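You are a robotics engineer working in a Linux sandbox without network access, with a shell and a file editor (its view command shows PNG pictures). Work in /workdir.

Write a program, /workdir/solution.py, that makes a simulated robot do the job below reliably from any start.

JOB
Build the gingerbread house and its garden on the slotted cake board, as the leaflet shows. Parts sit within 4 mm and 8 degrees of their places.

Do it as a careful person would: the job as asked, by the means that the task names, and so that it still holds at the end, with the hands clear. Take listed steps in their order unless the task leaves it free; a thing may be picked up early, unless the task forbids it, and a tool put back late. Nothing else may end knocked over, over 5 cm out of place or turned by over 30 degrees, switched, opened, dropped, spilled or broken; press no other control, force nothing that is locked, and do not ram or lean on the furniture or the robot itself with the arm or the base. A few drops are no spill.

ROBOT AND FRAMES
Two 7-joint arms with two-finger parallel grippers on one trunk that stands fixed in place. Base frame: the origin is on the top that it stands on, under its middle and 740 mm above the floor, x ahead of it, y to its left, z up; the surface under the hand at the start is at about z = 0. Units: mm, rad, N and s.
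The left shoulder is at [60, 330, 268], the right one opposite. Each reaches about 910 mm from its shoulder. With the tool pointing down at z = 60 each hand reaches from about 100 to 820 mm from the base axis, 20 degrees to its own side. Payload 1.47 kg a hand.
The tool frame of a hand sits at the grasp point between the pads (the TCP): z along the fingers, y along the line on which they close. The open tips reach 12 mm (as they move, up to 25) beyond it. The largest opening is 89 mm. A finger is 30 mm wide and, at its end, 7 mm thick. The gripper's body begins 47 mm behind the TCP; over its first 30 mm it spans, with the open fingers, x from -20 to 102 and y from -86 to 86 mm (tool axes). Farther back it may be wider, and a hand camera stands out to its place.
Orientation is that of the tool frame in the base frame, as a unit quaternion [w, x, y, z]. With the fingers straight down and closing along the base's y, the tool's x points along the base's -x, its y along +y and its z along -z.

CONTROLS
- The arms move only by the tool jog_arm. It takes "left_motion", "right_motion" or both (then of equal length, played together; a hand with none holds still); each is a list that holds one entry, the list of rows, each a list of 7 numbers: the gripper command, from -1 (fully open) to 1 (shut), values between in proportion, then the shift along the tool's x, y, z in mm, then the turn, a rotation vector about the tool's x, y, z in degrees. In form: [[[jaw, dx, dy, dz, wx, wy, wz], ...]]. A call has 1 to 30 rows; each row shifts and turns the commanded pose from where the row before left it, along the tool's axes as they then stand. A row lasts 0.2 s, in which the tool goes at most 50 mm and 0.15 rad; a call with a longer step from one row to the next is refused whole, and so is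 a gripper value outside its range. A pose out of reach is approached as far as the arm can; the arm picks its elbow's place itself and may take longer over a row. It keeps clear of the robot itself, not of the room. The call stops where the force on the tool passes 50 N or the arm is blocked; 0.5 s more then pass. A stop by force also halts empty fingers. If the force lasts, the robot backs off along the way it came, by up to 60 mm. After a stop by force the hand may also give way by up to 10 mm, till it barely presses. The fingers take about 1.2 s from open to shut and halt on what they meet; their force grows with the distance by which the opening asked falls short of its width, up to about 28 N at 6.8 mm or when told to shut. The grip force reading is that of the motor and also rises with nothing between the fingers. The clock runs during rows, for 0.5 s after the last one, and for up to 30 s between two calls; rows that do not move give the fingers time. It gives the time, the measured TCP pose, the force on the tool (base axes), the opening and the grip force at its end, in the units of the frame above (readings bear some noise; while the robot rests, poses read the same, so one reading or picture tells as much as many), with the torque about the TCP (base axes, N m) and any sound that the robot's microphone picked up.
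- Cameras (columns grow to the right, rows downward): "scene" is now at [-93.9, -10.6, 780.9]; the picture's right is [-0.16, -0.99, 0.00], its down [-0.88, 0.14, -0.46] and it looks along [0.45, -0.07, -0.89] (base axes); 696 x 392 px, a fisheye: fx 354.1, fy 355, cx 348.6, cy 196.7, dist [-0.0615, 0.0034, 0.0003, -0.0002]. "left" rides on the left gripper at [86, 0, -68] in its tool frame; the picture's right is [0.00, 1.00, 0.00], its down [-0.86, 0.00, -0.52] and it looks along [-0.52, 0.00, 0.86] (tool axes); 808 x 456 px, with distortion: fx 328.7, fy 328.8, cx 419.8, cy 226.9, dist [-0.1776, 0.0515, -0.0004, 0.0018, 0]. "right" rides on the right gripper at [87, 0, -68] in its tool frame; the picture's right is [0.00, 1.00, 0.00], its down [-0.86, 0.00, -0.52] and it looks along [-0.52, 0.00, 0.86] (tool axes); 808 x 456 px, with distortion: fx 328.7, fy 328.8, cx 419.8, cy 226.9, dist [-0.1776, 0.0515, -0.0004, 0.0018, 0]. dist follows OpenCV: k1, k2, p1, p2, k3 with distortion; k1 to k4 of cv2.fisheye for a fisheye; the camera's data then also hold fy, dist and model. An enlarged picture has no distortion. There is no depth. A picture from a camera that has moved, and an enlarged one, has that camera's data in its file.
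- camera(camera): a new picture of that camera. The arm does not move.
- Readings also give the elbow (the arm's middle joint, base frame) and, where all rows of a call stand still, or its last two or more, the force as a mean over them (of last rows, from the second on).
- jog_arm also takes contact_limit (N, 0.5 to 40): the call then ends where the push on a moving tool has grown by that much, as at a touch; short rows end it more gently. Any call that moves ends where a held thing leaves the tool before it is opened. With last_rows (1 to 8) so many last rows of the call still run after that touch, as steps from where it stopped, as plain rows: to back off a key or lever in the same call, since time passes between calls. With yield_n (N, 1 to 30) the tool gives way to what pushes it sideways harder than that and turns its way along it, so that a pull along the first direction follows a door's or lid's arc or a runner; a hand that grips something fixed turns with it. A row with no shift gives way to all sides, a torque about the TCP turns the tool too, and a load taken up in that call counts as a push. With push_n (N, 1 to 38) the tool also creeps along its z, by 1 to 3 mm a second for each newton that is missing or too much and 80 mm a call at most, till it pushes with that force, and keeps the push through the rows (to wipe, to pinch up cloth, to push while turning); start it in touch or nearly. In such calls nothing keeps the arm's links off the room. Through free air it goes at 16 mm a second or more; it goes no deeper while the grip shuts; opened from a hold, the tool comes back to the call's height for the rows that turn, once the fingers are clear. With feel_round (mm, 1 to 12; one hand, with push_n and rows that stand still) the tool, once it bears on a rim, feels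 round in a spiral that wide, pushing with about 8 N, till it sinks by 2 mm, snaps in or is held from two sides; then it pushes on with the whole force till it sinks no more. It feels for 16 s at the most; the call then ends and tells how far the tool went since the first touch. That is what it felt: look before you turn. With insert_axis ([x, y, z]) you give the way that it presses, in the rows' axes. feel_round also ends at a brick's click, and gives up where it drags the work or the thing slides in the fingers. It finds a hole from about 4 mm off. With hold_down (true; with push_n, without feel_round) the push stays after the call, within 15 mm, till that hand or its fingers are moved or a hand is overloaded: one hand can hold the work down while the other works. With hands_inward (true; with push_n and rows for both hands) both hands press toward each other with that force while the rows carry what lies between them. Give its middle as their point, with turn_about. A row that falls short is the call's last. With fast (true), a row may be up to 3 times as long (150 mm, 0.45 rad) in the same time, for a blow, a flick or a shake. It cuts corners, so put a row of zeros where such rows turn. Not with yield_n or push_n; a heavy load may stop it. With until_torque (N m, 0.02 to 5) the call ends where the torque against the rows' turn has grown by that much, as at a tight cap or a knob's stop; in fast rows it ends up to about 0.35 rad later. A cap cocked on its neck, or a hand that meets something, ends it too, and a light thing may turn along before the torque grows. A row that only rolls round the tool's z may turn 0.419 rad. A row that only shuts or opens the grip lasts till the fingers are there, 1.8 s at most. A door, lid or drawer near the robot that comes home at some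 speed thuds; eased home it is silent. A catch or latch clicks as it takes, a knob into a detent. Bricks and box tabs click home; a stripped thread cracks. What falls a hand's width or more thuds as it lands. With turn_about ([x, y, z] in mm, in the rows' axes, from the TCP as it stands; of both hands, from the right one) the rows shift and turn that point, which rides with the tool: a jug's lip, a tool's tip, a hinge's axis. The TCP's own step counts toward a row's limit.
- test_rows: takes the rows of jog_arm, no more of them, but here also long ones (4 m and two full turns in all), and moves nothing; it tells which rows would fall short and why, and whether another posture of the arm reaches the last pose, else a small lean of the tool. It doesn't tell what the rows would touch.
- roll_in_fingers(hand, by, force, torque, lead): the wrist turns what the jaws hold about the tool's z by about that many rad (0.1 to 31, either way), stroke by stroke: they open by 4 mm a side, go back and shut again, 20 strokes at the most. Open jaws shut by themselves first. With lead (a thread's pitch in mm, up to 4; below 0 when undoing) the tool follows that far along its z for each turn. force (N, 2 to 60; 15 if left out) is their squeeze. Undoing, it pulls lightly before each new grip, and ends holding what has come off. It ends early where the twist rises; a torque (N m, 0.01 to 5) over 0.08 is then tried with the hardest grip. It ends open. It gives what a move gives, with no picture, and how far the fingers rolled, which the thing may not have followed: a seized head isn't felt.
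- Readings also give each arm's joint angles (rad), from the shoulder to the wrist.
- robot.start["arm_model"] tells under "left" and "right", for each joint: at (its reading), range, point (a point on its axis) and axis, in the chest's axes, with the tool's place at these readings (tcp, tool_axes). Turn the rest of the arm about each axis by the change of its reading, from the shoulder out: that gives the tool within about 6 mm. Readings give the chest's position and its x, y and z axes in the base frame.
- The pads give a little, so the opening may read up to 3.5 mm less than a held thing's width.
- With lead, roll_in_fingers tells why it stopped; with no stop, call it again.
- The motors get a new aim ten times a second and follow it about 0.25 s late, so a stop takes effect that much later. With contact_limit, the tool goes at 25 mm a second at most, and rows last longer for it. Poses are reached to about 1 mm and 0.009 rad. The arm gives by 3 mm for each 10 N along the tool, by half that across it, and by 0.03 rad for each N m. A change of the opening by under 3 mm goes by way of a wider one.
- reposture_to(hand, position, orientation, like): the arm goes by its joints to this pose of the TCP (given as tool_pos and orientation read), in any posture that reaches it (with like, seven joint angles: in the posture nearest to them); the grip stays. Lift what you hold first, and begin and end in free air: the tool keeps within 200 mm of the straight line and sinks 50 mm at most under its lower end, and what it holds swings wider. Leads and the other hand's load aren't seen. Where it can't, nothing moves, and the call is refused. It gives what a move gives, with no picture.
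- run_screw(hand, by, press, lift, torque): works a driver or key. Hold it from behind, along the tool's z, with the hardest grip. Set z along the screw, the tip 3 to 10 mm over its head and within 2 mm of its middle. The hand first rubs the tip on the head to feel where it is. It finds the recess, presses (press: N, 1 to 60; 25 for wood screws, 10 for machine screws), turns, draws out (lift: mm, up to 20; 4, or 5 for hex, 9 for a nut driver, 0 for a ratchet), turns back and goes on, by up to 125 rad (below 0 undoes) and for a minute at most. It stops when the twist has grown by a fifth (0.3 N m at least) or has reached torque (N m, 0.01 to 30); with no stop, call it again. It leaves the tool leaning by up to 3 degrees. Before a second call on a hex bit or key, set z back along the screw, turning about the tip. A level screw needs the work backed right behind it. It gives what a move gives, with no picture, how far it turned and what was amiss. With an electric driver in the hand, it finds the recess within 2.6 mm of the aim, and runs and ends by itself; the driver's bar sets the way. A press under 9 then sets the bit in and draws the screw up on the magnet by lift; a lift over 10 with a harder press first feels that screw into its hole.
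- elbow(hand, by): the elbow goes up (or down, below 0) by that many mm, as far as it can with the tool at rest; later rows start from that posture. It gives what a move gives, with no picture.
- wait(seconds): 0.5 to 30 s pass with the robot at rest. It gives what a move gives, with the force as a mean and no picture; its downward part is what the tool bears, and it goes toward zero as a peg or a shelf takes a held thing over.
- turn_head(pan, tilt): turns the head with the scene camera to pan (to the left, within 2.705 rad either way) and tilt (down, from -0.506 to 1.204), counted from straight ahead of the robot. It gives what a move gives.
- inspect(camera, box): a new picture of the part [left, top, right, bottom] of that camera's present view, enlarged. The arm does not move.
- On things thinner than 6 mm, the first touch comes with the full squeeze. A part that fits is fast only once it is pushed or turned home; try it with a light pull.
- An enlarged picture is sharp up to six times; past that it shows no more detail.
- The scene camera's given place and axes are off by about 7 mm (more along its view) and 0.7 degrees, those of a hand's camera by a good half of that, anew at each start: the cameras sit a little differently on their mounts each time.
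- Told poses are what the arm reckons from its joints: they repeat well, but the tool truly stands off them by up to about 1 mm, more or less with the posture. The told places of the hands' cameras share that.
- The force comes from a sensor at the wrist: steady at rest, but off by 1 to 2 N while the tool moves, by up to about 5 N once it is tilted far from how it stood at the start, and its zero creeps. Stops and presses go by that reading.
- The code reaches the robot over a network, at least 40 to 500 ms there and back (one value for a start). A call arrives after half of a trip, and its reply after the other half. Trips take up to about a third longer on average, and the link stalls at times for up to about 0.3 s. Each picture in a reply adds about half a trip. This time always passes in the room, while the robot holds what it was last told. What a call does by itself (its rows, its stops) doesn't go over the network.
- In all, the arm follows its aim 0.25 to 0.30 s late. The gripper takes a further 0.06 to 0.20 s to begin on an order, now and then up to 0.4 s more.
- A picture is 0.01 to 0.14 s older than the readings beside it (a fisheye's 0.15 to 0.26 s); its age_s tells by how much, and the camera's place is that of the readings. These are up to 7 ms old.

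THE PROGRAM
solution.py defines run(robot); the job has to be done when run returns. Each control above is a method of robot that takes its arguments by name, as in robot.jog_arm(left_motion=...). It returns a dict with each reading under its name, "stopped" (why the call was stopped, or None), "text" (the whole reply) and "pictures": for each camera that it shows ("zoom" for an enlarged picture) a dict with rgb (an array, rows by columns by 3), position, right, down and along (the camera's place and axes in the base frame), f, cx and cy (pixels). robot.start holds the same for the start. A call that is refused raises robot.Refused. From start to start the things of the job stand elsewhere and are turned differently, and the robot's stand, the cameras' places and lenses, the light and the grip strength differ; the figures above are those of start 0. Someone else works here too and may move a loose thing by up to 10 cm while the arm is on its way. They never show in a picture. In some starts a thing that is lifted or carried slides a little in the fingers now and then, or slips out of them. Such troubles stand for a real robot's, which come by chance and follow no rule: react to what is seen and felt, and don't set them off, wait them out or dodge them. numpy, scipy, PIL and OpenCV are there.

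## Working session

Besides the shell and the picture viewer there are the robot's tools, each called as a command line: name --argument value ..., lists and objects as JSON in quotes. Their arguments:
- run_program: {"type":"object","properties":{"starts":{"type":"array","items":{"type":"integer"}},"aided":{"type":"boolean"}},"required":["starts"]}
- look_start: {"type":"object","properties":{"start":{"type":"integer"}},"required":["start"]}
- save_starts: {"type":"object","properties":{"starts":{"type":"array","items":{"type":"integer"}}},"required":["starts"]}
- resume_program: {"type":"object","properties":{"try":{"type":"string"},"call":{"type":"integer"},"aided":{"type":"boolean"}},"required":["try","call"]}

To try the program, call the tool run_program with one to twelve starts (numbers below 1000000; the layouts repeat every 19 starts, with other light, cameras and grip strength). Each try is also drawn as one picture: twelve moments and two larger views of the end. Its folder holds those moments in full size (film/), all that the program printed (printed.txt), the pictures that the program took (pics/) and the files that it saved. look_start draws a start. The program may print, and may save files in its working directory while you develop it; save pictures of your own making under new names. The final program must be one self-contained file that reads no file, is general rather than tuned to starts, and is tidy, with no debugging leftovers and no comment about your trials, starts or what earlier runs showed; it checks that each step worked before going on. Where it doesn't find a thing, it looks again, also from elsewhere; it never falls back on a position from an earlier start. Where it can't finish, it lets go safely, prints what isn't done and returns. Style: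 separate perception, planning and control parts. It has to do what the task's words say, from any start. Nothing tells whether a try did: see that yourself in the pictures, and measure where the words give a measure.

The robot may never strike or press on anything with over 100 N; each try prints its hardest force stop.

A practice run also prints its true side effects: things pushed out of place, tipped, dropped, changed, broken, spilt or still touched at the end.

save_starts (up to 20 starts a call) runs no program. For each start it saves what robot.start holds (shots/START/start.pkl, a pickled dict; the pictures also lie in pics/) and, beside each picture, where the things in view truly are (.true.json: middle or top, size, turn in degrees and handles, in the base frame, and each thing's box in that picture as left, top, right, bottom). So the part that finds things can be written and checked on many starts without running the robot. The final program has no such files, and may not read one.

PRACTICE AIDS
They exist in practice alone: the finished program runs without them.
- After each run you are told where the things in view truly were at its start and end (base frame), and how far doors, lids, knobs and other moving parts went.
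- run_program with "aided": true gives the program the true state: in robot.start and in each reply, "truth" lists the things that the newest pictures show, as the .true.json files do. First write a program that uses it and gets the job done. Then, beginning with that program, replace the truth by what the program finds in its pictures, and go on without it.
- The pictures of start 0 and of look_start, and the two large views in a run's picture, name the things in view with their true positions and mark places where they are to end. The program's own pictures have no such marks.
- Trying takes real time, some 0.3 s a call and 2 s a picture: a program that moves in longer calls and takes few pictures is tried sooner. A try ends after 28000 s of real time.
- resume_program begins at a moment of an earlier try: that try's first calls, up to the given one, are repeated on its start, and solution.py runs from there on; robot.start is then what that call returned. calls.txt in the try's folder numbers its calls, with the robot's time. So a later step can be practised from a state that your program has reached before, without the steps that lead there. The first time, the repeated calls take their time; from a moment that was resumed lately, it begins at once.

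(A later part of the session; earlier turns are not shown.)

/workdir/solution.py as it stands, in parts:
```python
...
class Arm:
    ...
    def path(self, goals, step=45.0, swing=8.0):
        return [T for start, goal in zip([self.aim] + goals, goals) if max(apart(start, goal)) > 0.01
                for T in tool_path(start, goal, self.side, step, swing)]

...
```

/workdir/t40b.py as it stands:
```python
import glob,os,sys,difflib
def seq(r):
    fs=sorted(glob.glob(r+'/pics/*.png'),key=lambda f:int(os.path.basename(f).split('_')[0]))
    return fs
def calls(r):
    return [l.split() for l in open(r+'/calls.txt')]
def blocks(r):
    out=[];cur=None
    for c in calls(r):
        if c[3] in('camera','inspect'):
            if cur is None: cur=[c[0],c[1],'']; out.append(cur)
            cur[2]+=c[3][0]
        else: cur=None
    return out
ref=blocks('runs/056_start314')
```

```bash
cd /workdir && cat > t42.py <<'E'
import glob,os,sys,cv2,numpy as np
from t40b import blocks
def pics(r): return sorted(glob.glob(r+'/pics/*.png'),key=lambda f:int(os.path.basename(f).split('_')[0]))
def near(r,call):
    fs=[f for f in pics(r) if int(os.path.basename(f).split('_')[0])==call+1]
    return fs[0]
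rows=[]
for r in ['056_start315','056_start316','056_start318','057_start320','057_start321']:
    R='runs/'+r; b=blocks(R)
    k=[i for i,x in enumerate(b) if x[2].startswith('cci') and i>3][0]
    print(r,b[k-2:k+3])
    cs=[int(b[i][0]) for i in (k-2,k-1,k+1,k+2)]
    t=[]
    for c in cs:
        f=near(R,c); a=cv2.imread(f)[:, 150:690]; a=cv2.resize(a,(450,380),interpolation=cv2.INTER_AREA)
        cv2.putText(a,r[4:]+' '+os.path.basename(f),(5,18),0,0.55,(255,255,255),2); t.append(a)
    rows.append(np.hstack(t))
cv2.imwrite('v/retry.png',np.vstack(rows))
E
python3 t42.py; sed -n '/^STEPS/,/^]/p' solution.py | cut -c1-140
```

```text
056_start315 [['503', '690.0', 'c'], ['506', '692.9', 'c'], ['511', '700.9', 'cciiii'], ['518', '707.6', 'c'], ['521', '710.7', 'c']]
STEPS = [Step("window gable", HOUSE @ flat(-46.5, 0, 0, 90), 10.3, "right"),
         Step("door gable", HOUSE @ flat(46.5, 0, 0, 90), 10.3, "right"),
         *[Step("side wall", HOUSE @ flat(0, y), 10.3, "right") for y in (-51.5, 51.5)],
         *[Step(kind, SLOTS[kind][0], 9, "left") for kind in ("heart", "door")],
         *[Step("roof panel", roof_seat(sign), 4, "right") for sign in (1, -1)],
         Step("peppermint stick", HOUSE @ flat(0, 0, 114.5), 3, "left"),
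         *[Step("tree foot", seat, 9, "left") for seat in TREES],
         *[Step("tree top", seat @ TREE_TOP, 50, "left") for seat in TREES],
         *[Step("fence", SLOTS[name][0], 9, "left") for name in ("right fence", "left fence")],
         *[Step(kind, RINGS[paint], 5.3, "left") for kind, paint in GUMDROPS.items()]]

HOLDS = {kind: Hold(height, THICKNESS, 7.0, 5.7) for kind, height in (
    ("window gable", 68), ("door gable", 68), ("side wall", 32), ("heart", 23), ("door", 28), ("tree foot", 34),
    ("tree top", 55), ("fence", 17))}
HOLDS.update({"roof panel": Hold(8, 20, 17.2, 16), "peppermint stick": Hold(-3, 12, 11.1, 9.3),
              **{kind: Hold(5, 17.5, 16.55, 14.6) for kind in GUMDROPS},
              **{kind: Hold(5, 17.8, 16.8, 14.8) for kind in LYING}})
# A lying gumdrop that is let go like this, on the rim of its base, drops upright.
TIPPED_UP = flat(7.8) @ pose(turn=(0, 28, 0)) @ flat(-7.8) @ inverse(ON_ITS_SIDE)
RELEASE_GAP = 9.0
HOVER, DROP = 26.0, 0.5
HEADROOM = 30.0  # under a carried part, which may slide down in the fingers


def part_for(scene, step):
    """The part that is set aside for a step; at first the nearest free one of its kind is chosen."""
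    parts = [part for part in scene.parts if part.name.endswith(step.kind) and (part.step is None or part.step is step)]
    if not parts:
        return None
    part = min(parts, key=lambda part: (part.step is None, apart(part.pose, scene.board.pose @ step.seat)[0]))
    part.step = step
    return part


def seat_of(scene, step):
    """The body that a step's part is set on, and its pose on that."""
    if step.kind != "tree top":
        return scene.board, step.seat
    feet = [part for part in scene.parts if part.name == "tree foot"]
    return min(feet, key=lambda foot: apart(foot.pose, scene.board.pose @ step.seat)[0]), TREE_TOP


def overlap(part):
    """How far the fingers reach down over a part."""
    return part.high[2] - HOLDS[part.name].height


def tool_pose(xyz, yaw, pitch=0.0):
    """Tool pose with the fingers down; at yaw 180 the hand's camera is on the side away from the robot."""
    return flat(*xyz, yaw) @ POINTING_DOWN @ pose(turn=(0, pitch, 0))


def viewpoint(target, distance, yaw, elevation):
    """Tool pose whose camera looks down at a target."""
    T = tool_pose((0, 0, 0), yaw, elevation - 58.9)
    return moved(T, np.asarray(target) - apply(T, HAND_CAMERA + distance * HAND_SIGHT))


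def easy_yaw(T, side):
    """The yaw at which the wrist is in the middle of its range: the camera faces away from the shoulder."""
    return np.degrees(np.arctan2(T[1, 3] - SIGNS[side] * SHOULDER[1], T[0, 3] - SHOULDER[0])) + 180 * SIGNS[side]


def lean_and_yaw(T, side):
    """A tool pose's lean (rotation vector) and its yaw within the wrist's range."""
    axis = np.cross([0, 0, -1], T[:3, 2])
    lean = unit(axis) * np.degrees(np.arctan2(np.linalg.norm(axis), -T[2, 2]))
    middle = easy_yaw(T, side)
    return lean, middle + wrap(yaw_of(pose(turn=-lean) @ T @ POINTING_DOWN) - middle)


def tool_path(start, goal, side, step=45.0, swing=8.0):
    """Poses along a straight line, in steps of at most so many mm and degrees."""
    a, b = (np.hstack([T[:3, 3], *lean_and_yaw(T, side)]) for T in (start, goal))
    count = int(np.ceil(max(np.linalg.norm((b - a)[:3]) / step, np.linalg.norm((b - a)[3:]) / swing, 1)))
    return [pose(at[:3], at[3:6]) @ flat(yaw=at[6]) @ POINTING_DOWN for at in np.linspace(a, b, count + 1)[1:]]


def wrist_of(T, side):
    """The way from the shoulder to the wrist for a tool pose."""
    way = apply(T, (0, 0, -247)) - SHOULDER * (1, SIGNS[side], 1)
    return way - 76 * unit(way - (way @ T[:3, 2]) * T[:3, 2])


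def stretch(T, side):
    return np.linalg.norm(wrist_of(T, side))


def arm_line(T, side):
    """Points along the upper arm and the forearm for a tool pose, with the elbow up."""
    wrist = wrist_of(T, side)
    reach, ahead = np.linalg.norm(wrist), unit(wrist)
    up = unit((0, 0, 1) - ahead[2] * ahead)
    bend = np.arccos(np.clip((UPPER_ARM ** 2 + reach ** 2 - FOREARM ** 2) / (2 * UPPER_ARM * reach), -1, 1))
    arm_end, elbow = (UPPER_ARM * (np.cos(angle) * ahead + np.sin(angle) * up) for angle in (bend + 0.178, bend))
    return np.vstack([np.linspace(0, arm_end, 10), np.linspace(elbow, wrist, 10)]) + SHOULDER * (1, SIGNS[side], 1)


def overhang(T, side):
    """How far the elbow swings out behind the robot, where the cameras do not look."""
    return max(REAR - arm_line(T, side)[:, 0].min(), 0)


def leaflet_room(T, side, leaflet):
    """The gap between the arm and the leaflet's upper edge."""
    if leaflet is None:
        return np.inf
    local = apply(inverse(leaflet.pose), arm_line(T, side))
    return np.linalg.norm(local - np.clip(local, (-35, -212, 0), (-35, 212, leaflet.high[2])), axis=1).min() - 58


@functools.lru_cache(maxsize=None)
def hand_boxes(opening):
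    """The hand's half on the side of the tool's +y, as the low and high corners of boxes."""
    tip, pad = fingertip_reach(opening), opening / 2
    finger = [[(-15, pad, -47), (15, pad + 7, tip)], [(-9, pad, -47), (9, pad + 13.5, tip - 11)],
              [(-15.5, pad, -47), (15.5, pad + 17, -11)]]
    links = [[(-half, 0, -70), (half, pad + y, z)]
             for half, y, z in ((9, 23, -17), (13, 30, -24), (13, 39, -30), (8, 50, -37))]
    body = [[(-23, 0, -77), (28, 54, -46)], [(-31, 0, -110), (33, 54, -70)], [(-39, 0, -200), (39, 56, -105)]]
    back, camera = [(-56, 0, -124), (-30, 17, -81)], [(30, 0, -128), (108, 14, -65)]
    return np.array(finger + links + body + [back, camera])


def clearance(T, opening, points, heights=(0,)):
    """The least distance from some points to the hand, as that is raised to some heights."""
    local = apply(inverse(T), np.vstack([points - (0, 0, z) for z in heights]))
    local[:, 1] = np.abs(local[:, 1])
    low, high = hand_boxes(opening).transpose(1, 2, 0)[..., None]
    gaps = [np.maximum(np.maximum(a - x, x - b), 0) for a, b, x in zip(low, high, local.T)]
    return np.sqrt(sum(gap * gap for gap in gaps).min(initial=1e4))


def obstacles_near(scene, place, but):
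    """The topmost points around a place: of the board, whose rims may come 3 mm nearer, and of the rest."""
    def topmost(points):
        points = points[np.argsort(-points[:, 2])]
        points = points[np.unique(points[:, :2] // 2.5, axis=0, return_index=True)[1]]
        reach = np.clip(45 + 1.5 * (points[:, 2] - place[2]), 45, 150)
        return points[np.linalg.norm(points[:, :2] - place[:2], axis=1) < reach]

    return [topmost(scene.board.points() - (0, 0, 3)),
            topmost(np.vstack([body.points() for body in scene.bodies(but) if body is not scene.board]))]


def tipped(kind, at):
    return kind in LYING and at[2, 2] < 0.9


def turns_of(kind, at):
    """The turns of a part at a pose that make no difference."""
    if tipped(kind, at):
        return [inverse(TIPPED_UP) @ flat(yaw=yaw) @ TIPPED_UP for yaw in range(0, 360, 15)]
    if kind in LYING:
        return [np.eye(4)]
    return [flat(yaw=yaw) for yaw in range(0, 360, 15 if kind in GUMDROPS else 180)]


def grips_of(kind, seat):
    """Tool poses on a part that is bound for a seat, each with a cost."""
    hold = HOLDS[kind]
    leans, shifts, spins, rise = range(-30, 31, 5), (0, -4, 4), (0,), 0
    per_degree = 0.6 if kind == "roof panel" else 0.2  # leaning fingers cover less of the knob
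    if kind == "fence":
        shifts, rise = (0, -7, 7), 10
    elif kind in GUMDROPS:
        shifts, rise = (0, -4, 4, -7, 7), 9
    elif kind in LYING:
        shifts, spins, rise = (0,), (0, 180), 9
    elif kind == "roof panel":
        leans, shifts, spins, rise = range(-20, 21, 5), (0,), (0, 45, -45), 13
    elif kind == "peppermint stick":
        leans, shifts = (0,), (0, -12, 12, -24, 24)
    options = itertools.product(leans, shifts, spins)
    if tipped(kind, seat):  # the wrist leans toward the dome, and about as far the other way at the seat
        options = (30, 0, 0), (-30, 0, 180)
    for lean, shift, spin in options:
        height = hold.height + rise * abs(np.sin(np.radians(lean)))
        cost = abs(lean) * per_degree + abs(shift) / 2 + abs(spin) / 45
        if kind in GUMDROPS:  # the pads should reach down past the dome
            cost += 10 * max(height + shift * np.tan(np.radians(lean)) - 11, 0)
        yield tool_pose((shift, 0, height), spin, lean) @ flat(z=-fingertip_reach(hold.width)), cost


def posture_cost(T, side):
    """How awkward a tool pose is for an arm; infinite where it is out of range."""
    reach, twist = stretch(raised(T, 50), side), abs(lean_and_yaw(T, side)[1] - easy_yaw(T, side))
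    if reach > UPPER_ARM + FOREARM - 10 or twist > 140:
        return np.inf
    return max(reach - 595, 0) ** 2 / 150 + max(220 - reach, 0) / 4 + (twist / 100) ** 2


def best_turn(scene, at, kind, grip, side, opening, obstacles, limit):
    """The best of a part's turns for a hand that comes straight down on it, with its cost."""
    best = np.inf, None
    options = [(posture_cost(at @ turn @ grip, side), turn) for turn in turns_of(kind, at)]
    for cost, turn in sorted(options, key=lambda option: option[0]):
        T = at @ turn @ grip
        for (points, weight), (width, heights) in itertools.product(
                zip(obstacles, (0.6, 1.8)), ((HOLDS[kind].width, (1.5,)), (opening, (0, 12, 30)))):
            if cost < min(best[0], limit):
                room = clearance(T, width, points, heights)
                cost += weight * (max(8 / (room + 0.1) - 0.8, 0) + max(6 - room, 0))
        if cost < min(best[0], limit):
            room = leaflet_room(T, side, scene.leaflet)
            cost += max(25 - room, 0) ** 2 / 15 if room > -15 else np.inf
            best = min(best, (cost, turn), key=lambda option: option[0])
    return best


def plan_step(scene, part, step, seat):
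    """The cheapest way to take a part to its seat, or None."""
    kind, width = step.kind, HOLDS[step.kind].width
    at_pick, at_seat = (obstacles_near(scene, T[:3, 3], part) for T in (part.pose, seat))
    options = [(cost + 25 * (side != step.side), side, grip) for grip, cost in grips_of(kind, seat) for side in SIGNS]
    best = Plan(None, None, None, None, None, np.inf)
    for cost, side, grip in sorted(options, key=lambda option: option[0]):
        if cost >= best.cost:
            break
        seat_cost, seat_turn = best_turn(scene, seat, kind, grip, side, width + RELEASE_GAP, at_seat, best.cost - cost)
        for opening, so_far in ((width + 18, cost + seat_cost), (width + 10, cost + seat_cost + 2)):
            if so_far < best.cost:
                pick_cost, turn = best_turn(scene, part.pose, kind, grip, side, opening, at_pick, best.cost - so_far)
                if so_far + pick_cost < best.cost:
                    best = Plan(side, grip, opening, turn, seat_turn, so_far + pick_cost)
    return best if best.side else None


def free_place(scene, part):
    """The nearest pose on level ground that has room around it."""
    others = scene.bodies(part)
    places = level_grid(0, part.middle[:2], (300, 300)).reshape(-1, 3)
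    places = places[~np.any([body.covers(places) for body in others if body.name or body is scene.leaflet], 0)]
    room = cKDTree(np.vstack([body.points()[:, :2] for body in others])).query(places[:, :2])[0]
    place = places[np.argmin(np.linalg.norm(places - part.middle, axis=1) + 20 * np.maximum(36 - room, 0))]
    return flat(*place[:2], scene.ground(place))


def righting_step(scene, part):
    """A step that tips a lying gumdrop up at a free place, or lays it there so that there is room to do so."""
    def step_to(seat):
        return Step(part.name, inverse(scene.board.pose) @ seat, 2, part.step.side)

    place, home, costs = free_place(scene, part), part.pose, []
    starts = [place @ flat(yaw=yaw) for yaw in range(0, 360, 45)]
    for part.pose in starts + [home]:
        plan = plan_step(scene, part, step_to(place @ TIPPED_UP), place @ TIPPED_UP)
        costs.append(plan.cost if plan else np.inf)
    return step_to(place @ TIPPED_UP if costs[-1] < min(costs) + 30 else starts[np.argmin(costs)])


def way_in(step, seat):
    """A part's poses from its hover down to its seat, closer together where it meets something."""
    def down(T, high, low, entries):
        heights = [high]
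        while heights[-1] > low:
            gap = min(abs(heights[-1] - entry) for entry in entries)
            heights.append(max(heights[-1] - np.clip(gap / 2 - 0.5, 1, 5), low))
        return [raised(T, z) for z in heights]

    if step.kind == "side wall":  # askew, it passes between the gables with room to spare
        squaring = [seat @ flat(z=18, yaw=yaw) for yaw in range(18, 0, -3)]
        return down(seat @ flat(yaw=22), 60 + HOVER, 18, (0,)) + squaring + down(seat, 18, DROP, (step.entry,))
    if step.kind in GUMDROPS:  # the fingers stay over the ring
        return down(seat, step.entry + 2 * HOVER, 1.8, (step.entry,))
    return down(seat, step.entry + HOVER, DROP, (step.entry, 25) if step.kind == "tree top" else (step.entry,))


def hop(start, goal, side, outline, things):
    """Waypoints up, over and down that keep some points of the tool clear of the things below."""
    things_by_place = cKDTree(things[:, :2])
    path, levels = [start] + tool_path(start, goal, side, 15, 7), []
    for T in path:
        swept = apply(T, outline)
        pairs = cKDTree(swept[:, :2]).sparse_distance_matrix(things_by_place, 22, output_type="ndarray")
        depth = (things[pairs["j"], 2] - swept[pairs["i"], 2]).max(initial=-swept[:, 2].min())
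        levels.append(T[2, 3] + max(depth + HEADROOM, 0))
    # The way is a string pulled taut over these levels.
    waypoints, k = [raised(start, levels[0] - start[2, 3])], 0
    while k < len(path) - 1:
        k = max(range(k + 1, len(path)), key=lambda j: (levels[j] - levels[k] + 1e-6 * (j - k) ** 2) / (j - k))
        waypoints.append(raised(path[k], levels[k] - path[k][2, 3]))
    return waypoints + [goal]


def route(scene, start, goal, side, opening, load=None):
    """Waypoints for the hand and its load. Close to the arm's foot they lead outward before they rise."""
    corners = np.array([corner for box in hand_boxes(opening)
< truncated lines 290-437 >
...============================================================

TOUCH, FIRM = 3.0, 7.0  # contact limits: on the way to a seat, and inside its slot
SEATED = 3.7  # a part that is no higher than this over its seat drops home when it is let go
NUDGES = (0, 0, 0.7, -0.7, 1.2, -1.2)  # across the slot, try after try
ATTEMPTS = 5
AROUND = [(0, 0)] + [point[:2] for point in circle(7, 0, 6)]  # where a close look searches for a part
GLANCES = ((420, 40, 0), (500, 200, 0), (500, -150, 0))  # where the head looks for the board
STANDS = ((20, 220), (20, 220), (-50, 300), (50, 170))  # where the hands look down, from the board's middle


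class Builder:
    def __init__(self, robot):
        readings = dict(robot.start)
        self.arms = {side: Arm(robot, side, readings) for side in SIGNS}
        self.eyes = Eyes(robot, self.arms)
        self.scene = Scene()

    # ---- getting about ----

    def other(self, arm):
        return self.arms["left" if arm.side == "right" else "right"]

    def travel(self, arm, goal, straightened=False):
        """Takes a hand over the things on the table. A wound arm is straightened: with a load, only if it has to be."""
        stopped = arm.move(*route(self.scene, arm.aim, goal, arm.side, max(arm.asked, 20), arm.load))
        if arm.wound and not straightened and (stopped == FELL_SHORT or not (stopped or arm.load)):
            arm.straighten()
            self.travel(arm, goal, True)
        elif stopped:
            raise Trouble(f"the {arm.side} arm did not get through ({stopped})")

    def watch(self, arm, target, distance=420):
        """Brings an idle arm to its side of the board, with its camera on a target."""
        goal = viewpoint(target, distance, 270 * SIGNS[arm.side], 45)
        arm.asked = FULL_OPENING
        if apart(arm.aim, goal)[0] > 40:
            self.travel(arm, goal)

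    def make_room(self, arm, part, seat):
        """Has the other arm watch a seat from beyond all the places that this one has to pass."""
        farthest = min((T[1, 3] for T in (arm.aim, part.pose, seat)), key=lambda y: y * SIGNS[arm.side])
        self.watch(self.other(arm), (seat[0, 3], farthest, 50), 560 if part.name == "roof panel" else 420)

    def innermost_first(self):
        return sorted(self.arms.values(), key=lambda arm: (arm.aim - self.scene.board.pose)[1, 3] * SIGNS[arm.side])

    # ---- looking ----

    def overlook(self, turn):
        """Views from high over both sides of the table, from another stand at each turn, and the head's."""
        centre, (x, y) = self.scene.board.pose[:3, 3], STANDS[turn % len(STANDS)]
        for arm in self.innermost_first():
            arm.asked = FULL_OPENING
            self.travel(arm, viewpoint(centre + (x, y * SIGNS[arm.side], 0), 430, 180 * SIGNS[arm.side], 78))
        views = {side: self.eyes.look(side) for side in SIGNS}
        return {**views, "scene": self.eyes.zoom("scene", centre + (-60, 250, 0), 1000)}

    def find_table_top(self):
        """Finds the board and the leaflet roughly, with the head."""
        for ahead in GLANCES:
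            self.eyes.face(ahead)
            head = self.eyes.look("scene")
            board = find_board(head)
            if board is not None:
                self.scene.board.pose = board
                self.scene.locate_leaflet(head)
                return head
            for arm in self.innermost_first():
                self.watch(arm, ahead[:1] + (0, 50), 520)
        raise Trouble("the board was not found")

    def survey(self, turn):
        """Finds the things on the table and calibrates the cameras."""
        scene, eyes = self.scene, self.eyes
        head = self.find_table_top()
        centre = scene.board.pose[:3, 3]
        for arm in self.arms.values():
            arm.unwind()
        views = []
        for arm in self.innermost_first()[::-1]:
            self.watch(self.other(arm), centre)
            self.travel(arm, viewpoint(centre + (10, 0, 0), 260, 95 * SIGNS[arm.side], 62))
            views += [eyes.look(arm.side), eyes.zoom(self.other(arm).side, centre, 420)]
        overviews = self.overlook(turn)
        views += [overviews[side] for side in SIGNS] + eyes.zoom_all(centre, 440)
        if not eyes.calibrate(views, scene):
            raise Trouble("the board was not seen well")
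        for view in (head, overviews["scene"]):
            eyes.correct(view)
        scene.locate_leaflet(head)
        for side in SIGNS:
            scene.locate_tray(side, [overviews[side], overviews["scene"]])
        for kind in GUMDROPS:
            scene.locate_gumdrop(kind, list(overviews.values()), eyes.zoom_all)
        if len(scene.trays) < len(SIGNS):
            raise Trouble("a tray was not found")
        if scene.leaflet is None and turn == 0:
            raise Trouble("the leaflet was not found")

    def take_stock(self, step, turn):
        """Looks over the table again for the part of a step."""
        scene, part = self.scene, part_for(self.scene, step)
        overviews = self.overlook(turn)
        views = list(overviews.values())
        if not scene.locate_board(views):
            raise Trouble("the board was not found")
        for side in SIGNS:
            scene.locate_tray(side, [overviews[side], overviews["scene"]])
        if step.kind in GUMDROPS:
            found = scene.locate_gumdrop(step.kind, views, self.eyes.zoom_all)
        else:
            side = "left" if part.middle[1] > scene.board.middle[1] else "right"
            views = [self.eyes.zoom(camera, part.middle, 520) for camera in (side, "scene")]
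            anchor, on_anchor = seat_of(scene, step)
            found = scene.locate_part(part, views, anchor.pose @ on_anchor)
        if not found:
            raise Trouble("it was not found")

    def spot(self, arm, part, shifts, spread, least):
        """Fits a part that is about to be taken in the hand's own view, starting from some shifts of it."""
        views = [self.eyes.look(arm.side)]
        before = part.pose
        quality = self.scene.best_fit(part, views, [before @ flat(*shift) for shift in shifts], spread)
        if quality < least:
            part.pose = before
            raise Trouble("it is not where it was")

    def look_round(self, arm, part):
        """Views of a part from three sides, set right by the board, and the tool's pose as they have it."""
        views = [self.eyes.look(arm.side)]
        views += [self.eyes.zoom(camera, part.middle, 340) for camera in ("scene", self.other(arm).side)]
        on_camera = inverse(views[0].pose) @ arm.tool
        fits = self.scene.register(views)
        if fits < SEEN and self.scene.board.covers(part.middle):
            if not self.scene.locate_board([self.eyes.look("scene"), self.eyes.look(self.other(arm).side)]):
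                raise Trouble("the board is not where it was")
        return views, views[0].pose @ on_camera

    def measure(self, arm):
        """Finds the held part, which may have slid down in the fingers. Gives its pose on the tool as that is told."""
        part = arm.load
        views, tool = self.look_round(arm, part)
        held = tool @ arm.in_hand
        spread = (1, 0.8, 4, 0.6, 5, 5 if part.name == "roof panel" else 0.6)
        guesses = [held @ flat(z=-slide) for slide in (0, 9, 18)]
        quality = self.scene.best_fit(part, views, guesses, spread, (6, 3, 1.5, 1.2), inverse(arm.in_hand) @ flat(z=12))
        if quality < SEEN or not arm.holds:
            raise Trouble("it was not seen in the hand")
        arm.in_hand = inverse(tool) @ part.pose
        return inverse(arm.tool) @ part.pose

    def check(self, part, arm, anchor, on_anchor):
        """Makes sure that a part is at its seat."""
        part.pose = anchor.pose @ on_anchor
        views, _ = self.look_round(arm, part)
        part.pose = seat = anchor.pose @ on_anchor
        if part.name in GUMDROPS:
            quality = self.scene.size_up(part, views)
        else:
            quality = self.scene.refit(part, views, (2, 2, 2, 2, 2, 3), (4, 2, 1.2, 1.2))
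        distance, angle = np.linalg.norm(part.middle - part.at(seat).middle), apart(part.pose, seat)[1]
        if quality < SEEN or distance > 3.3 or angle > 5.2:
            raise Trouble("it does not sit in its place")

    # ---- handling ----

    def approach(self, part, step, seat):
        """Plans a step, brings the hand over the part and looks at it from there."""
        spread = (3, 3, 0.3, 0.1, 0.1, 0.1) if step.kind in GUMDROPS else (2, 2, 0.3, 1, 0.3, 2)
        for _ in range(3):
            plan = plan_step(self.scene, part, step, seat)
            if plan is None:
                raise Trouble("it is out of reach")
            arm = self.arms[plan.side]
            part.pose = expected = part.pose @ plan.pick_turn
            self.make_room(arm, part, seat)
            arm.asked = plan.opening
            self.travel(arm, part.pose @ flat(z=overlap(part) + 35) @ plan.grip)
            self.make_room(arm, part, seat)
            self.spot(arm, part, AROUND, spread, 0.45)
            if apart(expected, part.pose)[0] < 3.5:
                break
        return plan

    def pick(self, arm, part, plan, least):
        """Takes the part and lifts it a little."""
        goal = part.pose @ plan.grip
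        arm.move(part.pose @ flat(z=overlap(part) + 8) @ plan.grip)
        stopped = arm.move(goal, step=5, contact_limit=TOUCH)
        if stopped and apart(arm.tool, goal)[0] > 3:
            raise Trouble("the fingers met something")
        self.spot(arm, part, AROUND[:1], (1.5, 1.5, 0.3, 0.1, 0.1, 0.1), least)
        arm.centre_on(part.pose @ plan.grip)
        if not arm.grip(HOLDS[part.name]):
            raise Trouble("the fingers closed on nothing")
        x, _, z = (plan.grip @ inverse(arm.tool) @ part.pose)[:3, 3]
        arm.load, arm.in_hand = part, inverse(plan.grip) @ flat(x, 0, z)
        if arm.move(moved(arm.aim, 12 * part.pose[:3, 2]), step=4) or not arm.holds:
            raise Trouble("it did not come along")

    def hover(self, arm, step, anchor, on_anchor):
        """Brings the held part over a seat on another body and measures it there."""
        for _ in range(3):
            seat = anchor.pose @ on_anchor
            goal = way_in(step, seat)[0] @ inverse(arm.in_hand)
            if max(apart(arm.aim, goal)) > 8:
                self.travel(arm, goal)
            on_tool = self.measure(arm)
            if apart(seat, anchor.pose @ on_anchor)[0] < 8:
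                return on_tool
        raise Trouble("its seat does not keep still")

    def lower(self, arm, step, anchor, on_anchor):
        """Lowers the held part into a seat on another body; where it sticks, it is drawn out for another try."""
        part = arm.load
        for nudge in NUDGES:
            on_tool = self.hover(arm, step, anchor, on_anchor)
            seat = anchor.pose @ on_anchor
            way = [T @ inverse(on_tool) for T in way_in(step, seat @ flat(y=nudge))]
            stopped = arm.follow(arm.path(way[:1], 4, 3) + way[1:], contact_limit=TOUCH)
            if arm.holds and 3 < (arm.tool @ on_tool - seat)[2, 3] < step.entry - 1:
                stopped = arm.move(raised(arm.aim, way[-1][2, 3] - arm.aim[2, 3]), step=1.5, contact_limit=FIRM)
            if not arm.holds:  # the check tells whether it has dropped home
                return
            if (arm.tool @ on_tool - seat)[2, 3] < SEATED:
                self.measure(arm)
                if (part.box() - part.at(seat).box())[:, 2].max() < SEATED + 1.3:
                    return
            reached = np.argmin([sum(apart(arm.aim, T)) for T in way])
            arm.move(*way[:reached][::-2], way[0])
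        raise Trouble("it does not go into its seat")

    def put_back(self, arm, step, home):
        """Returns the held part to where it stood, or at least sets it down."""
        try:
            self.lower(arm, step, arm.load.at(home), np.eye(4))
        except Trouble:
            if arm.holds:
                arm.move(raised(arm.aim, -arm.load.box()[:, 2].min()), step=5, contact_limit=TOUCH)

    def let_go(self, arm, part):
        """Opens the fingers a little and draws them off a part."""
        arm.load = None
        arm.open_to(max(arm.asked, HOLDS[part.name].width + RELEASE_GAP))
        clear = moved(arm.aim, part.pose[:3, 2] * (overlap(part) + 5))
        arm.follow(arm.path([clear], 10) + [raised(clear, 30)])

    def carry(self, part, step, turn):
        """Takes a part to the seat of a step and lets it go. Gives the arm, and the seat as a pose on another body."""
        anchor, on_anchor = seat_of(self.scene, step)
        plan = self.approach(part, step, anchor.pose @ on_anchor)
        arm, home, on_anchor = self.arms[plan.side], part.pose, on_anchor @ plan.seat_turn
        try:
            self.pick(arm, part, plan, SEEN if turn else 0.45)
            if step.kind == "roof panel":  # it is carried level, so that it would land with its knob up
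                seat = anchor.pose @ on_anchor
                self.travel(arm, flat(*seat[:3, 3] + (0, 0, 65), yaw_of(seat)) @ plan.grip)
            self.lower(arm, step, anchor, on_anchor)
        except Trouble:
            if arm.holds:
                self.put_back(arm, step, home)
            raise
        finally:
            self.let_go(arm, part)
        return arm, anchor, on_anchor

    def build(self, step, turn):
        """One attempt at a step. All but the first begin with a new look over the table."""
        if turn or part_for(self.scene, step) is None:
            self.take_stock(step, turn)
        for _ in range(3):
            part = part_for(self.scene, step)
            if part.name not in LYING:
                return self.check(part, *self.carry(part, step, turn))
            self.carry(part, righting_step(self.scene, part), turn)
            self.take_stock(step, turn)
        raise Trouble("it lies on its side")

    def stand_clear(self):
        for arm in self.innermost_first():
            with contextlib.suppress(Trouble):
                self.watch(arm, self.scene.board.middle, 520)


def persist(action, *arguments):
    """Repeats an action, which is told the number of its turn, till it goes through."""
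    for turn in range(ATTEMPTS - 1):
        with contextlib.suppress(Trouble):
            return action(*arguments, turn)
    return action(*arguments, ATTEMPTS - 1)


def run(robot):
    builder = Builder(robot)
    to_do = list(STEPS)
    try:
        persist(builder.survey)
        while to_do:
            persist(builder.build, to_do[0])
            to_do.pop(0)
        print("The house and its garden are built.")
    except Trouble as trouble:
        print(f"Stopped at the {to_do[0].kind}: {trouble}. Not done: {', '.join(step.kind for step in to_do)}.")
    builder.stand_clear()Traceback (most recent call last):
  File "/workdir/t42.py", line 15, in <module>
    f=near(R,c); a=cv2.imread(f)[:, 150:690]; a=cv2.resize(a,(450,380),interpolation=cv2.INTER_AREA)
  File "/workdir/t42.py", line 6, in near
    return fs[0]
           ~~^^^
IndexError: list index out of range
```

View /workdir/v/retry.png

```text
The path /workdir/v/retry.png does not exist. Please provide a valid path.
```

```bash
cd /workdir && cat > t42.py <<'E'
import glob,os,sys,cv2,numpy as np
from t40b import blocks,calls
def pics(r): return [f for f in sorted(glob.glob(r+'/pics/*.png'),key=lambda f:int(os.path.basename(f).split('_')[0])) if not os.path.basename(f).startswith('000')]
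def near(r,call):
    cs=[int(c[0]) for c in calls(r) if c[3] in('camera','inspect')]
    fs=pics(r); assert len(fs)==len(cs),(len(fs),len(cs))
    return fs[cs.index(call)]
if __name__=='__main__':
  rows=[]
  for r in ['056_start315','056_start316','056_start318','057_start320','057_start321']:
    R='runs/'+r; b=blocks(R)
    k=[i for i,x in enumerate(b) if x[2].startswith('cci') and i>3][0]
    print(r,b[k-2:k+3])
    cs=[int(b[i][0]) for i in (k-2,k-1,k+1,k+2)]
    t=[]
    for c in cs:
        f=near(R,c); a=cv2.imread(f)[:, 150:690]; a=cv2.resize(a,(450,380),interpolation=cv2.INTER_AREA)
        cv2.putText(a,r[4:]+f' call {c} '+os.path.basename(f),(5,18),0,0.55,(255,255,255),2); t.append(a)
    rows.append(np.hstack(t))
  cv2.imwrite('v/retry.png',np.vstack(rows))
E
python3 t42.py
```

```text
056_start315 [['503', '690.0', 'c'], ['506', '692.9', 'c'], ['511', '700.9', 'cciiii'], ['518', '707.6', 'c'], ['521', '710.7', 'c']]
056_start316 [['270', '443.7', 'cii'], ['275', '453.2', 'c'], ['278', '460.8', 'cciii'], ['285', '475.1', 'c'], ['288', '479.7', 'c']]
056_start318 [['611', '965.2', 'cii'], ['616', '978.8', 'c'], ['619', '986.3', 'cciiii'], ['627', '999.3', 'c'], ['630', '1003.9', 'c']]
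057_start320 [['38', '51.5', 'c'], ['41', '55.0', 'c'], ['56', '75.2', 'cciii'], ['63', '86.5', 'c'], ['66', '90.0', 'c']]
057_start321 [['264', '424.8', 'cii'], ['269', '432.8', 'c'], ['272', '439.5', 'cciii'], ['279', '452.3', 'c'], ['282', '455.9', 'c']]
```

View /workdir/v/retry.png

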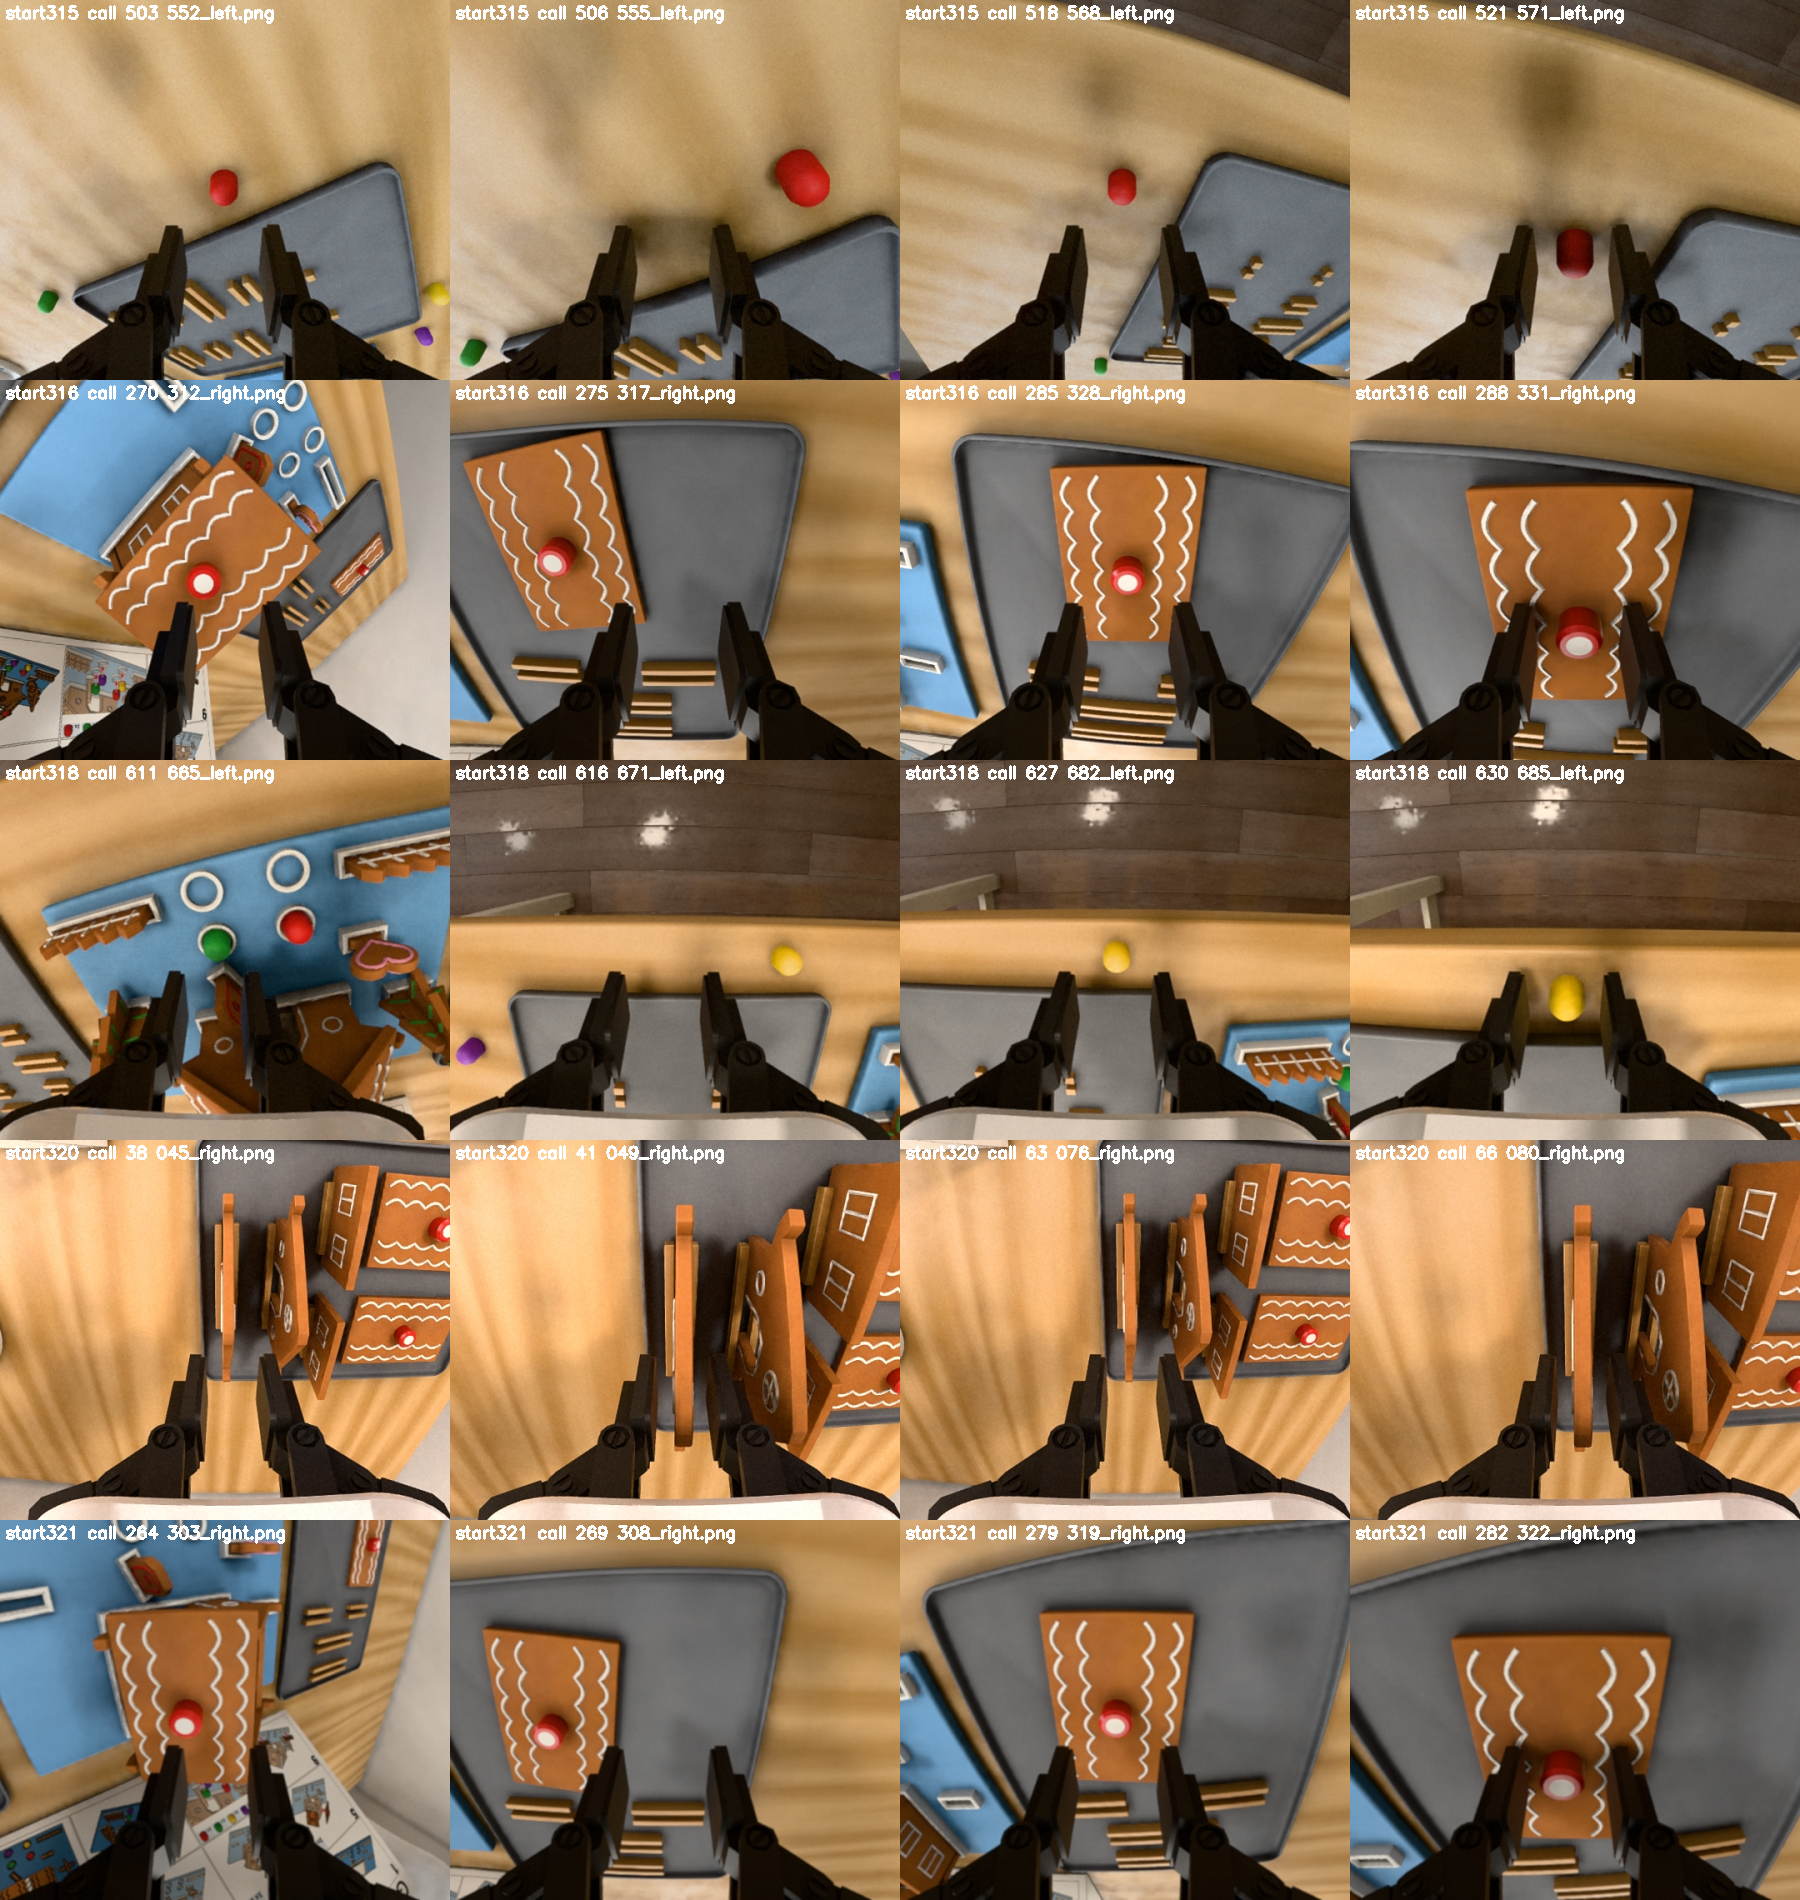

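```bash
cd /workdir && sed -n '41,56p' runs/057_start320/calls.txt | tr '\n' ';'; echo; echo; sed -n '350,380p' runs/057_start320/calls.txt| tr '\n' ';'; echo; echo; sed -n '168,181p' runs/057_start321/calls.txt| tr '\n' ';'; echo; echo; python3 - <<'E'
from t40b import blocks
for r in ['056_start318','057_start320','057_start321']:
    b=blocks('runs/'+r)
    for i in range(4,len(b)-3):
        if [x[2] for x in b[i:i+4]]==['c','cii','cii','c']: print(r,b[i:i+4])
E
sed -n '1274,1406p' solution.py
```

```text
41 55.0 s camera;42 55.9 s jog_arm;43 57.1 s jog_arm;44 58.2 s wait;45 59.2 s jog_arm;46 60.4 s jog_arm;47 61.4 s wait;48 62.6 s jog_arm;49 63.6 s jog_arm;50 64.6 s wait;51 66.0 s jog_arm;52 67.2 s jog_arm;53 69.0 s jog_arm;54 72.1 s jog_arm;55 75.1 s jog_arm;56 75.2 s camera;

350 427.0 s camera;351 428.5 s jog_arm;352 429.6 s wait;353 430.8 s jog_arm;354 433.2 s jog_arm;355 435.1 s jog_arm;356 435.2 s camera;357 435.3 s inspect;358 435.4 s inspect;359 441.3 s jog_arm;360 441.4 s camera;361 441.5 s inspect;362 441.6 s inspect;363 445.1 s jog_arm;364 446.3 s jog_arm;365 446.3 s camera;366 446.5 s inspect;367 446.6 s inspect;368 451.2 s jog_arm;369 452.2 s jog_arm;370 452.3 s camera;371 453.2 s jog_arm;372 454.8 s jog_arm;373 454.8 s camera;374 456.8 s jog_arm;375 457.8 s wait;376 459.0 s jog_arm;377 461.8 s jog_arm;378 463.8 s jog_arm;379 463.9 s camera;380 464.0 s inspect;

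168 266.8 s jog_arm;169 268.1 s wait;170 269.6 s jog_arm;171 274.6 s jog_arm;172 275.0 s camera;173 275.6 s inspect;174 276.1 s inspect;175 284.5 s jog_arm;176 286.2 s jog_arm;177 287.6 s jog_arm;178 289.5 s jog_arm;179 289.8 s camera;180 290.4 s inspect;181 291.0 s inspect;

056_start318 [['433', '685.1', 'c'], ['456', '720.0', 'cii'], ['463', '734.0', 'cii'], ['468', '743.6', 'c']]
057_start320 [['396', '486.8', 'c'], ['404', '496.9', 'cii'], ['410', '505.2', 'cii'], ['415', '511.9', 'c']]
057_start321 [['149', '239.7', 'c'], ['172', '275.0', 'cii'], ['179', '289.8', 'cii'], ['187', '306.4', 'c']]
class Trouble(Exception):
    """Something did not go as planned."""


class Arm:
    """One arm. It keeps the pose that it was last told (aim), the newest readings, and its load's pose in the hand."""

    def __init__(self, robot, side, readings):
        self.robot, self.side, self.readings = robot, side, readings
        self.aim, self.asked = self.tool, FULL_OPENING
        self.load, self.in_hand = None, None

    @property
    def tool(self):
        w, x, y, z = self.readings[self.side + "_orientation"]
        return pose(self.readings[self.side + "_tool_pos"], Rotation.from_quat([x, y, z, w]).as_rotvec(degrees=True))

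    @property
    def joints(self):
        return np.array(self.readings[self.side + "_joint angles"], float)

    @property
    def wound(self):
        """As the arm works, two of its shoulder joints wind up against each other and the elbow sinks."""
        return abs(self.joints[2]) > 0.95

    @property
    def opening(self):
        return self.readings[self.side + "_width"]

    @property
    def force(self):
        return np.array(self.readings[self.side + "_contact_force"], float)

    @property
    def squeeze(self):
        return self.readings[self.side + "_grip_force"]

    @property
    def holds(self):
        return self.load is not None and self.squeeze > 0.8

    def body(self):
        """The hand and the arm's links as they stand, for what they hide."""
        tool, shoulder = self.tool, SHOULDER * (1, SIGNS[self.side], 1)
        elbow, wrist = np.array(self.readings[self.side + "_elbow"]), shoulder + wrist_of(tool, self.side)
        joints = [*apply(inverse(tool), [shoulder, elbow + (0, 0, 55), wrist + (0, 0, 30)]), (0, 0, -247), (0, 0, -165)]
        links = [rod(a, b, 48, "shell") for a, b in zip(joints, joints[1:])]
        return Body(gripper_shape(round(self.opening)) + links, tool)

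    def path(self, goals, step=45.0, swing=8.0):
        return [T for start, goal in zip([self.aim] + goals, goals) if max(apart(start, goal)) > 0.01
                for T in tool_path(start, goal, self.side, step, swing)]

    def follow(self, path, **options):
        """Goes through the poses, one a row. Gives the reason if it was stopped."""
        jaw = float(np.clip(1 - 2 * self.asked / FULL_OPENING, -1, 1))
        rows = [[jaw] + twist_of(inverse(a) @ b).tolist() for a, b in zip([self.aim] + path, path)]
        stopped = None
        for first in range(0, len(rows), 30):
            try:
                self.readings.update(self.robot.jog_arm(**{self.side + "_motion": [rows[first:first + 30]]}, **options))
            except self.robot.Refused as refusal:
                raise Trouble(f"a move was refused ({refusal})") from refusal
            stopped, self.aim = self.readings["stopped"], path[:first + 30][-1]
            if not stopped and apart(self.aim, self.tool)[0] > 8:
                stopped = FELL_SHORT
            if stopped:
                self.aim = self.tool
                break
        if np.linalg.norm(self.force) < 3:  # the arm's own aim drifts from the sum of the rows
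            miss = twist_of(inverse(self.aim) @ self.tool)
            self.aim = self.aim @ pose(0.5 * miss[:3], 0.1 * miss[3:])
        if self.load:
            self.load.pose = self.aim @ self.in_hand
        if stopped and "left the tool" in stopped:
            self.load = None
        return stopped

    def move(self, *goals, step=45.0, swing=8.0, **options):
        return self.follow(self.path(list(goals), step, swing), **options)

    def unwind(self):
        """Rolls the hand a little toward the middle of the wrist's range."""
        roll = SIGNS[self.side] * np.clip(np.degrees(self.joints[6]), -44, 44)
        self.follow([self.aim @ flat(yaw=roll * k / 2) for k in (1, 2)])

    def straighten(self):
        """Lifts the hand into free air, and brings the elbow back over the line from the shoulder to the wrist."""
        self.move(raised(self.aim, 100))
        like = np.clip(self.joints * (1, 0, 0, 1, 0, 1, 1) + (self.joints[2], 0, 0, 0, 0, 0, 0), -3, 3)
        with contextlib.suppress(self.robot.Refused):
            self.readings.update(self.robot.reposture_to(
                hand=self.side, position=self.readings[self.side + "_tool_pos"],
                orientation=self.readings[self.side + "_orientation"], like=like.tolist()))
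        self.aim = self.tool

    def open_to(self, width):
        self.asked = width
        self.follow([self.aim])

    def centre_on(self, goal):
        """Makes up for a miss along the line on which the fingers close, so that both touch at once."""
        for _ in range(3):
            aside = (inverse(self.tool) @ goal)[1, 3]
            if abs(aside) < 0.4:
                break
            self.move(self.aim @ flat(y=0.8 * aside))

    def grip(self, hold):
        """Closes a little farther each time till the fingers bear: a hard squeeze dents sweets and breaks cookies."""
        for width in np.linspace(hold.loosest, hold.tightest, 18):
            self.open_to(width)
            at_once = self.squeeze
            self.readings.update(self.robot.wait(seconds=0.5))
            if min(at_once, self.squeeze) > 1.5:
                return True
            self.open_to(hold.width + 6)
        return False


# ============================================================================
# Control: the work, step by step
# ============================================================================

TOUCH, FIRM = 3.0, 7.0  # contact limits: on the way to a seat, and inside its slot
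SEATED = 3.7  # a part that is no higher than this over its seat drops home when it is let go
NUDGES = (0, 0, 0.7, -0.7, 1.2, -1.2)  # across the slot, try after try
ATTEMPTS = 5
AROUND = [(0, 0)] + [point[:2] for point in circle(7, 0, 6)]  # where a close look searches for a part
GLANCES = ((420, 40, 0), (500, 200, 0), (500, -150, 0))  # where the head looks for the board
STANDS = ((20, 220), (20, 220), (-50, 300), (50, 170))  # where the hands look down, from the board's middle
```

```bash
cd /workdir && sed -n '404,411p' runs/057_start320/calls.txt | tr '\n' ';'; echo; sed -n '456,464p' runs/056_start318/calls.txt | tr '\n' ';'; echo; cmp solution.py final_v56.py && cat > solution.py <<'E'
def run(robot):
    s = robot.start
    print(s.get("stopped"), {k: s[k] for k in s if any(w in k for w in ("width", "grip_force", "tool_pos", "contact_force", "sound"))})
    print([l for l in s.get("text", "").splitlines() if "sound" in l or "stop" in l or "heard" in l])
E
```

```text
404 496.9 s camera;405 497.1 s inspect;406 497.2 s inspect;407 503.0 s jog_arm;408 504.0 s jog_arm;409 505.2 s jog_arm;410 505.2 s camera;411 505.4 s inspect;
456 720.0 s camera;457 720.5 s inspect;458 721.1 s inspect;459 729.4 s jog_arm;460 730.7 s jog_arm;461 732.0 s jog_arm;462 733.6 s jog_arm;463 734.0 s camera;464 734.5 s inspect;
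```

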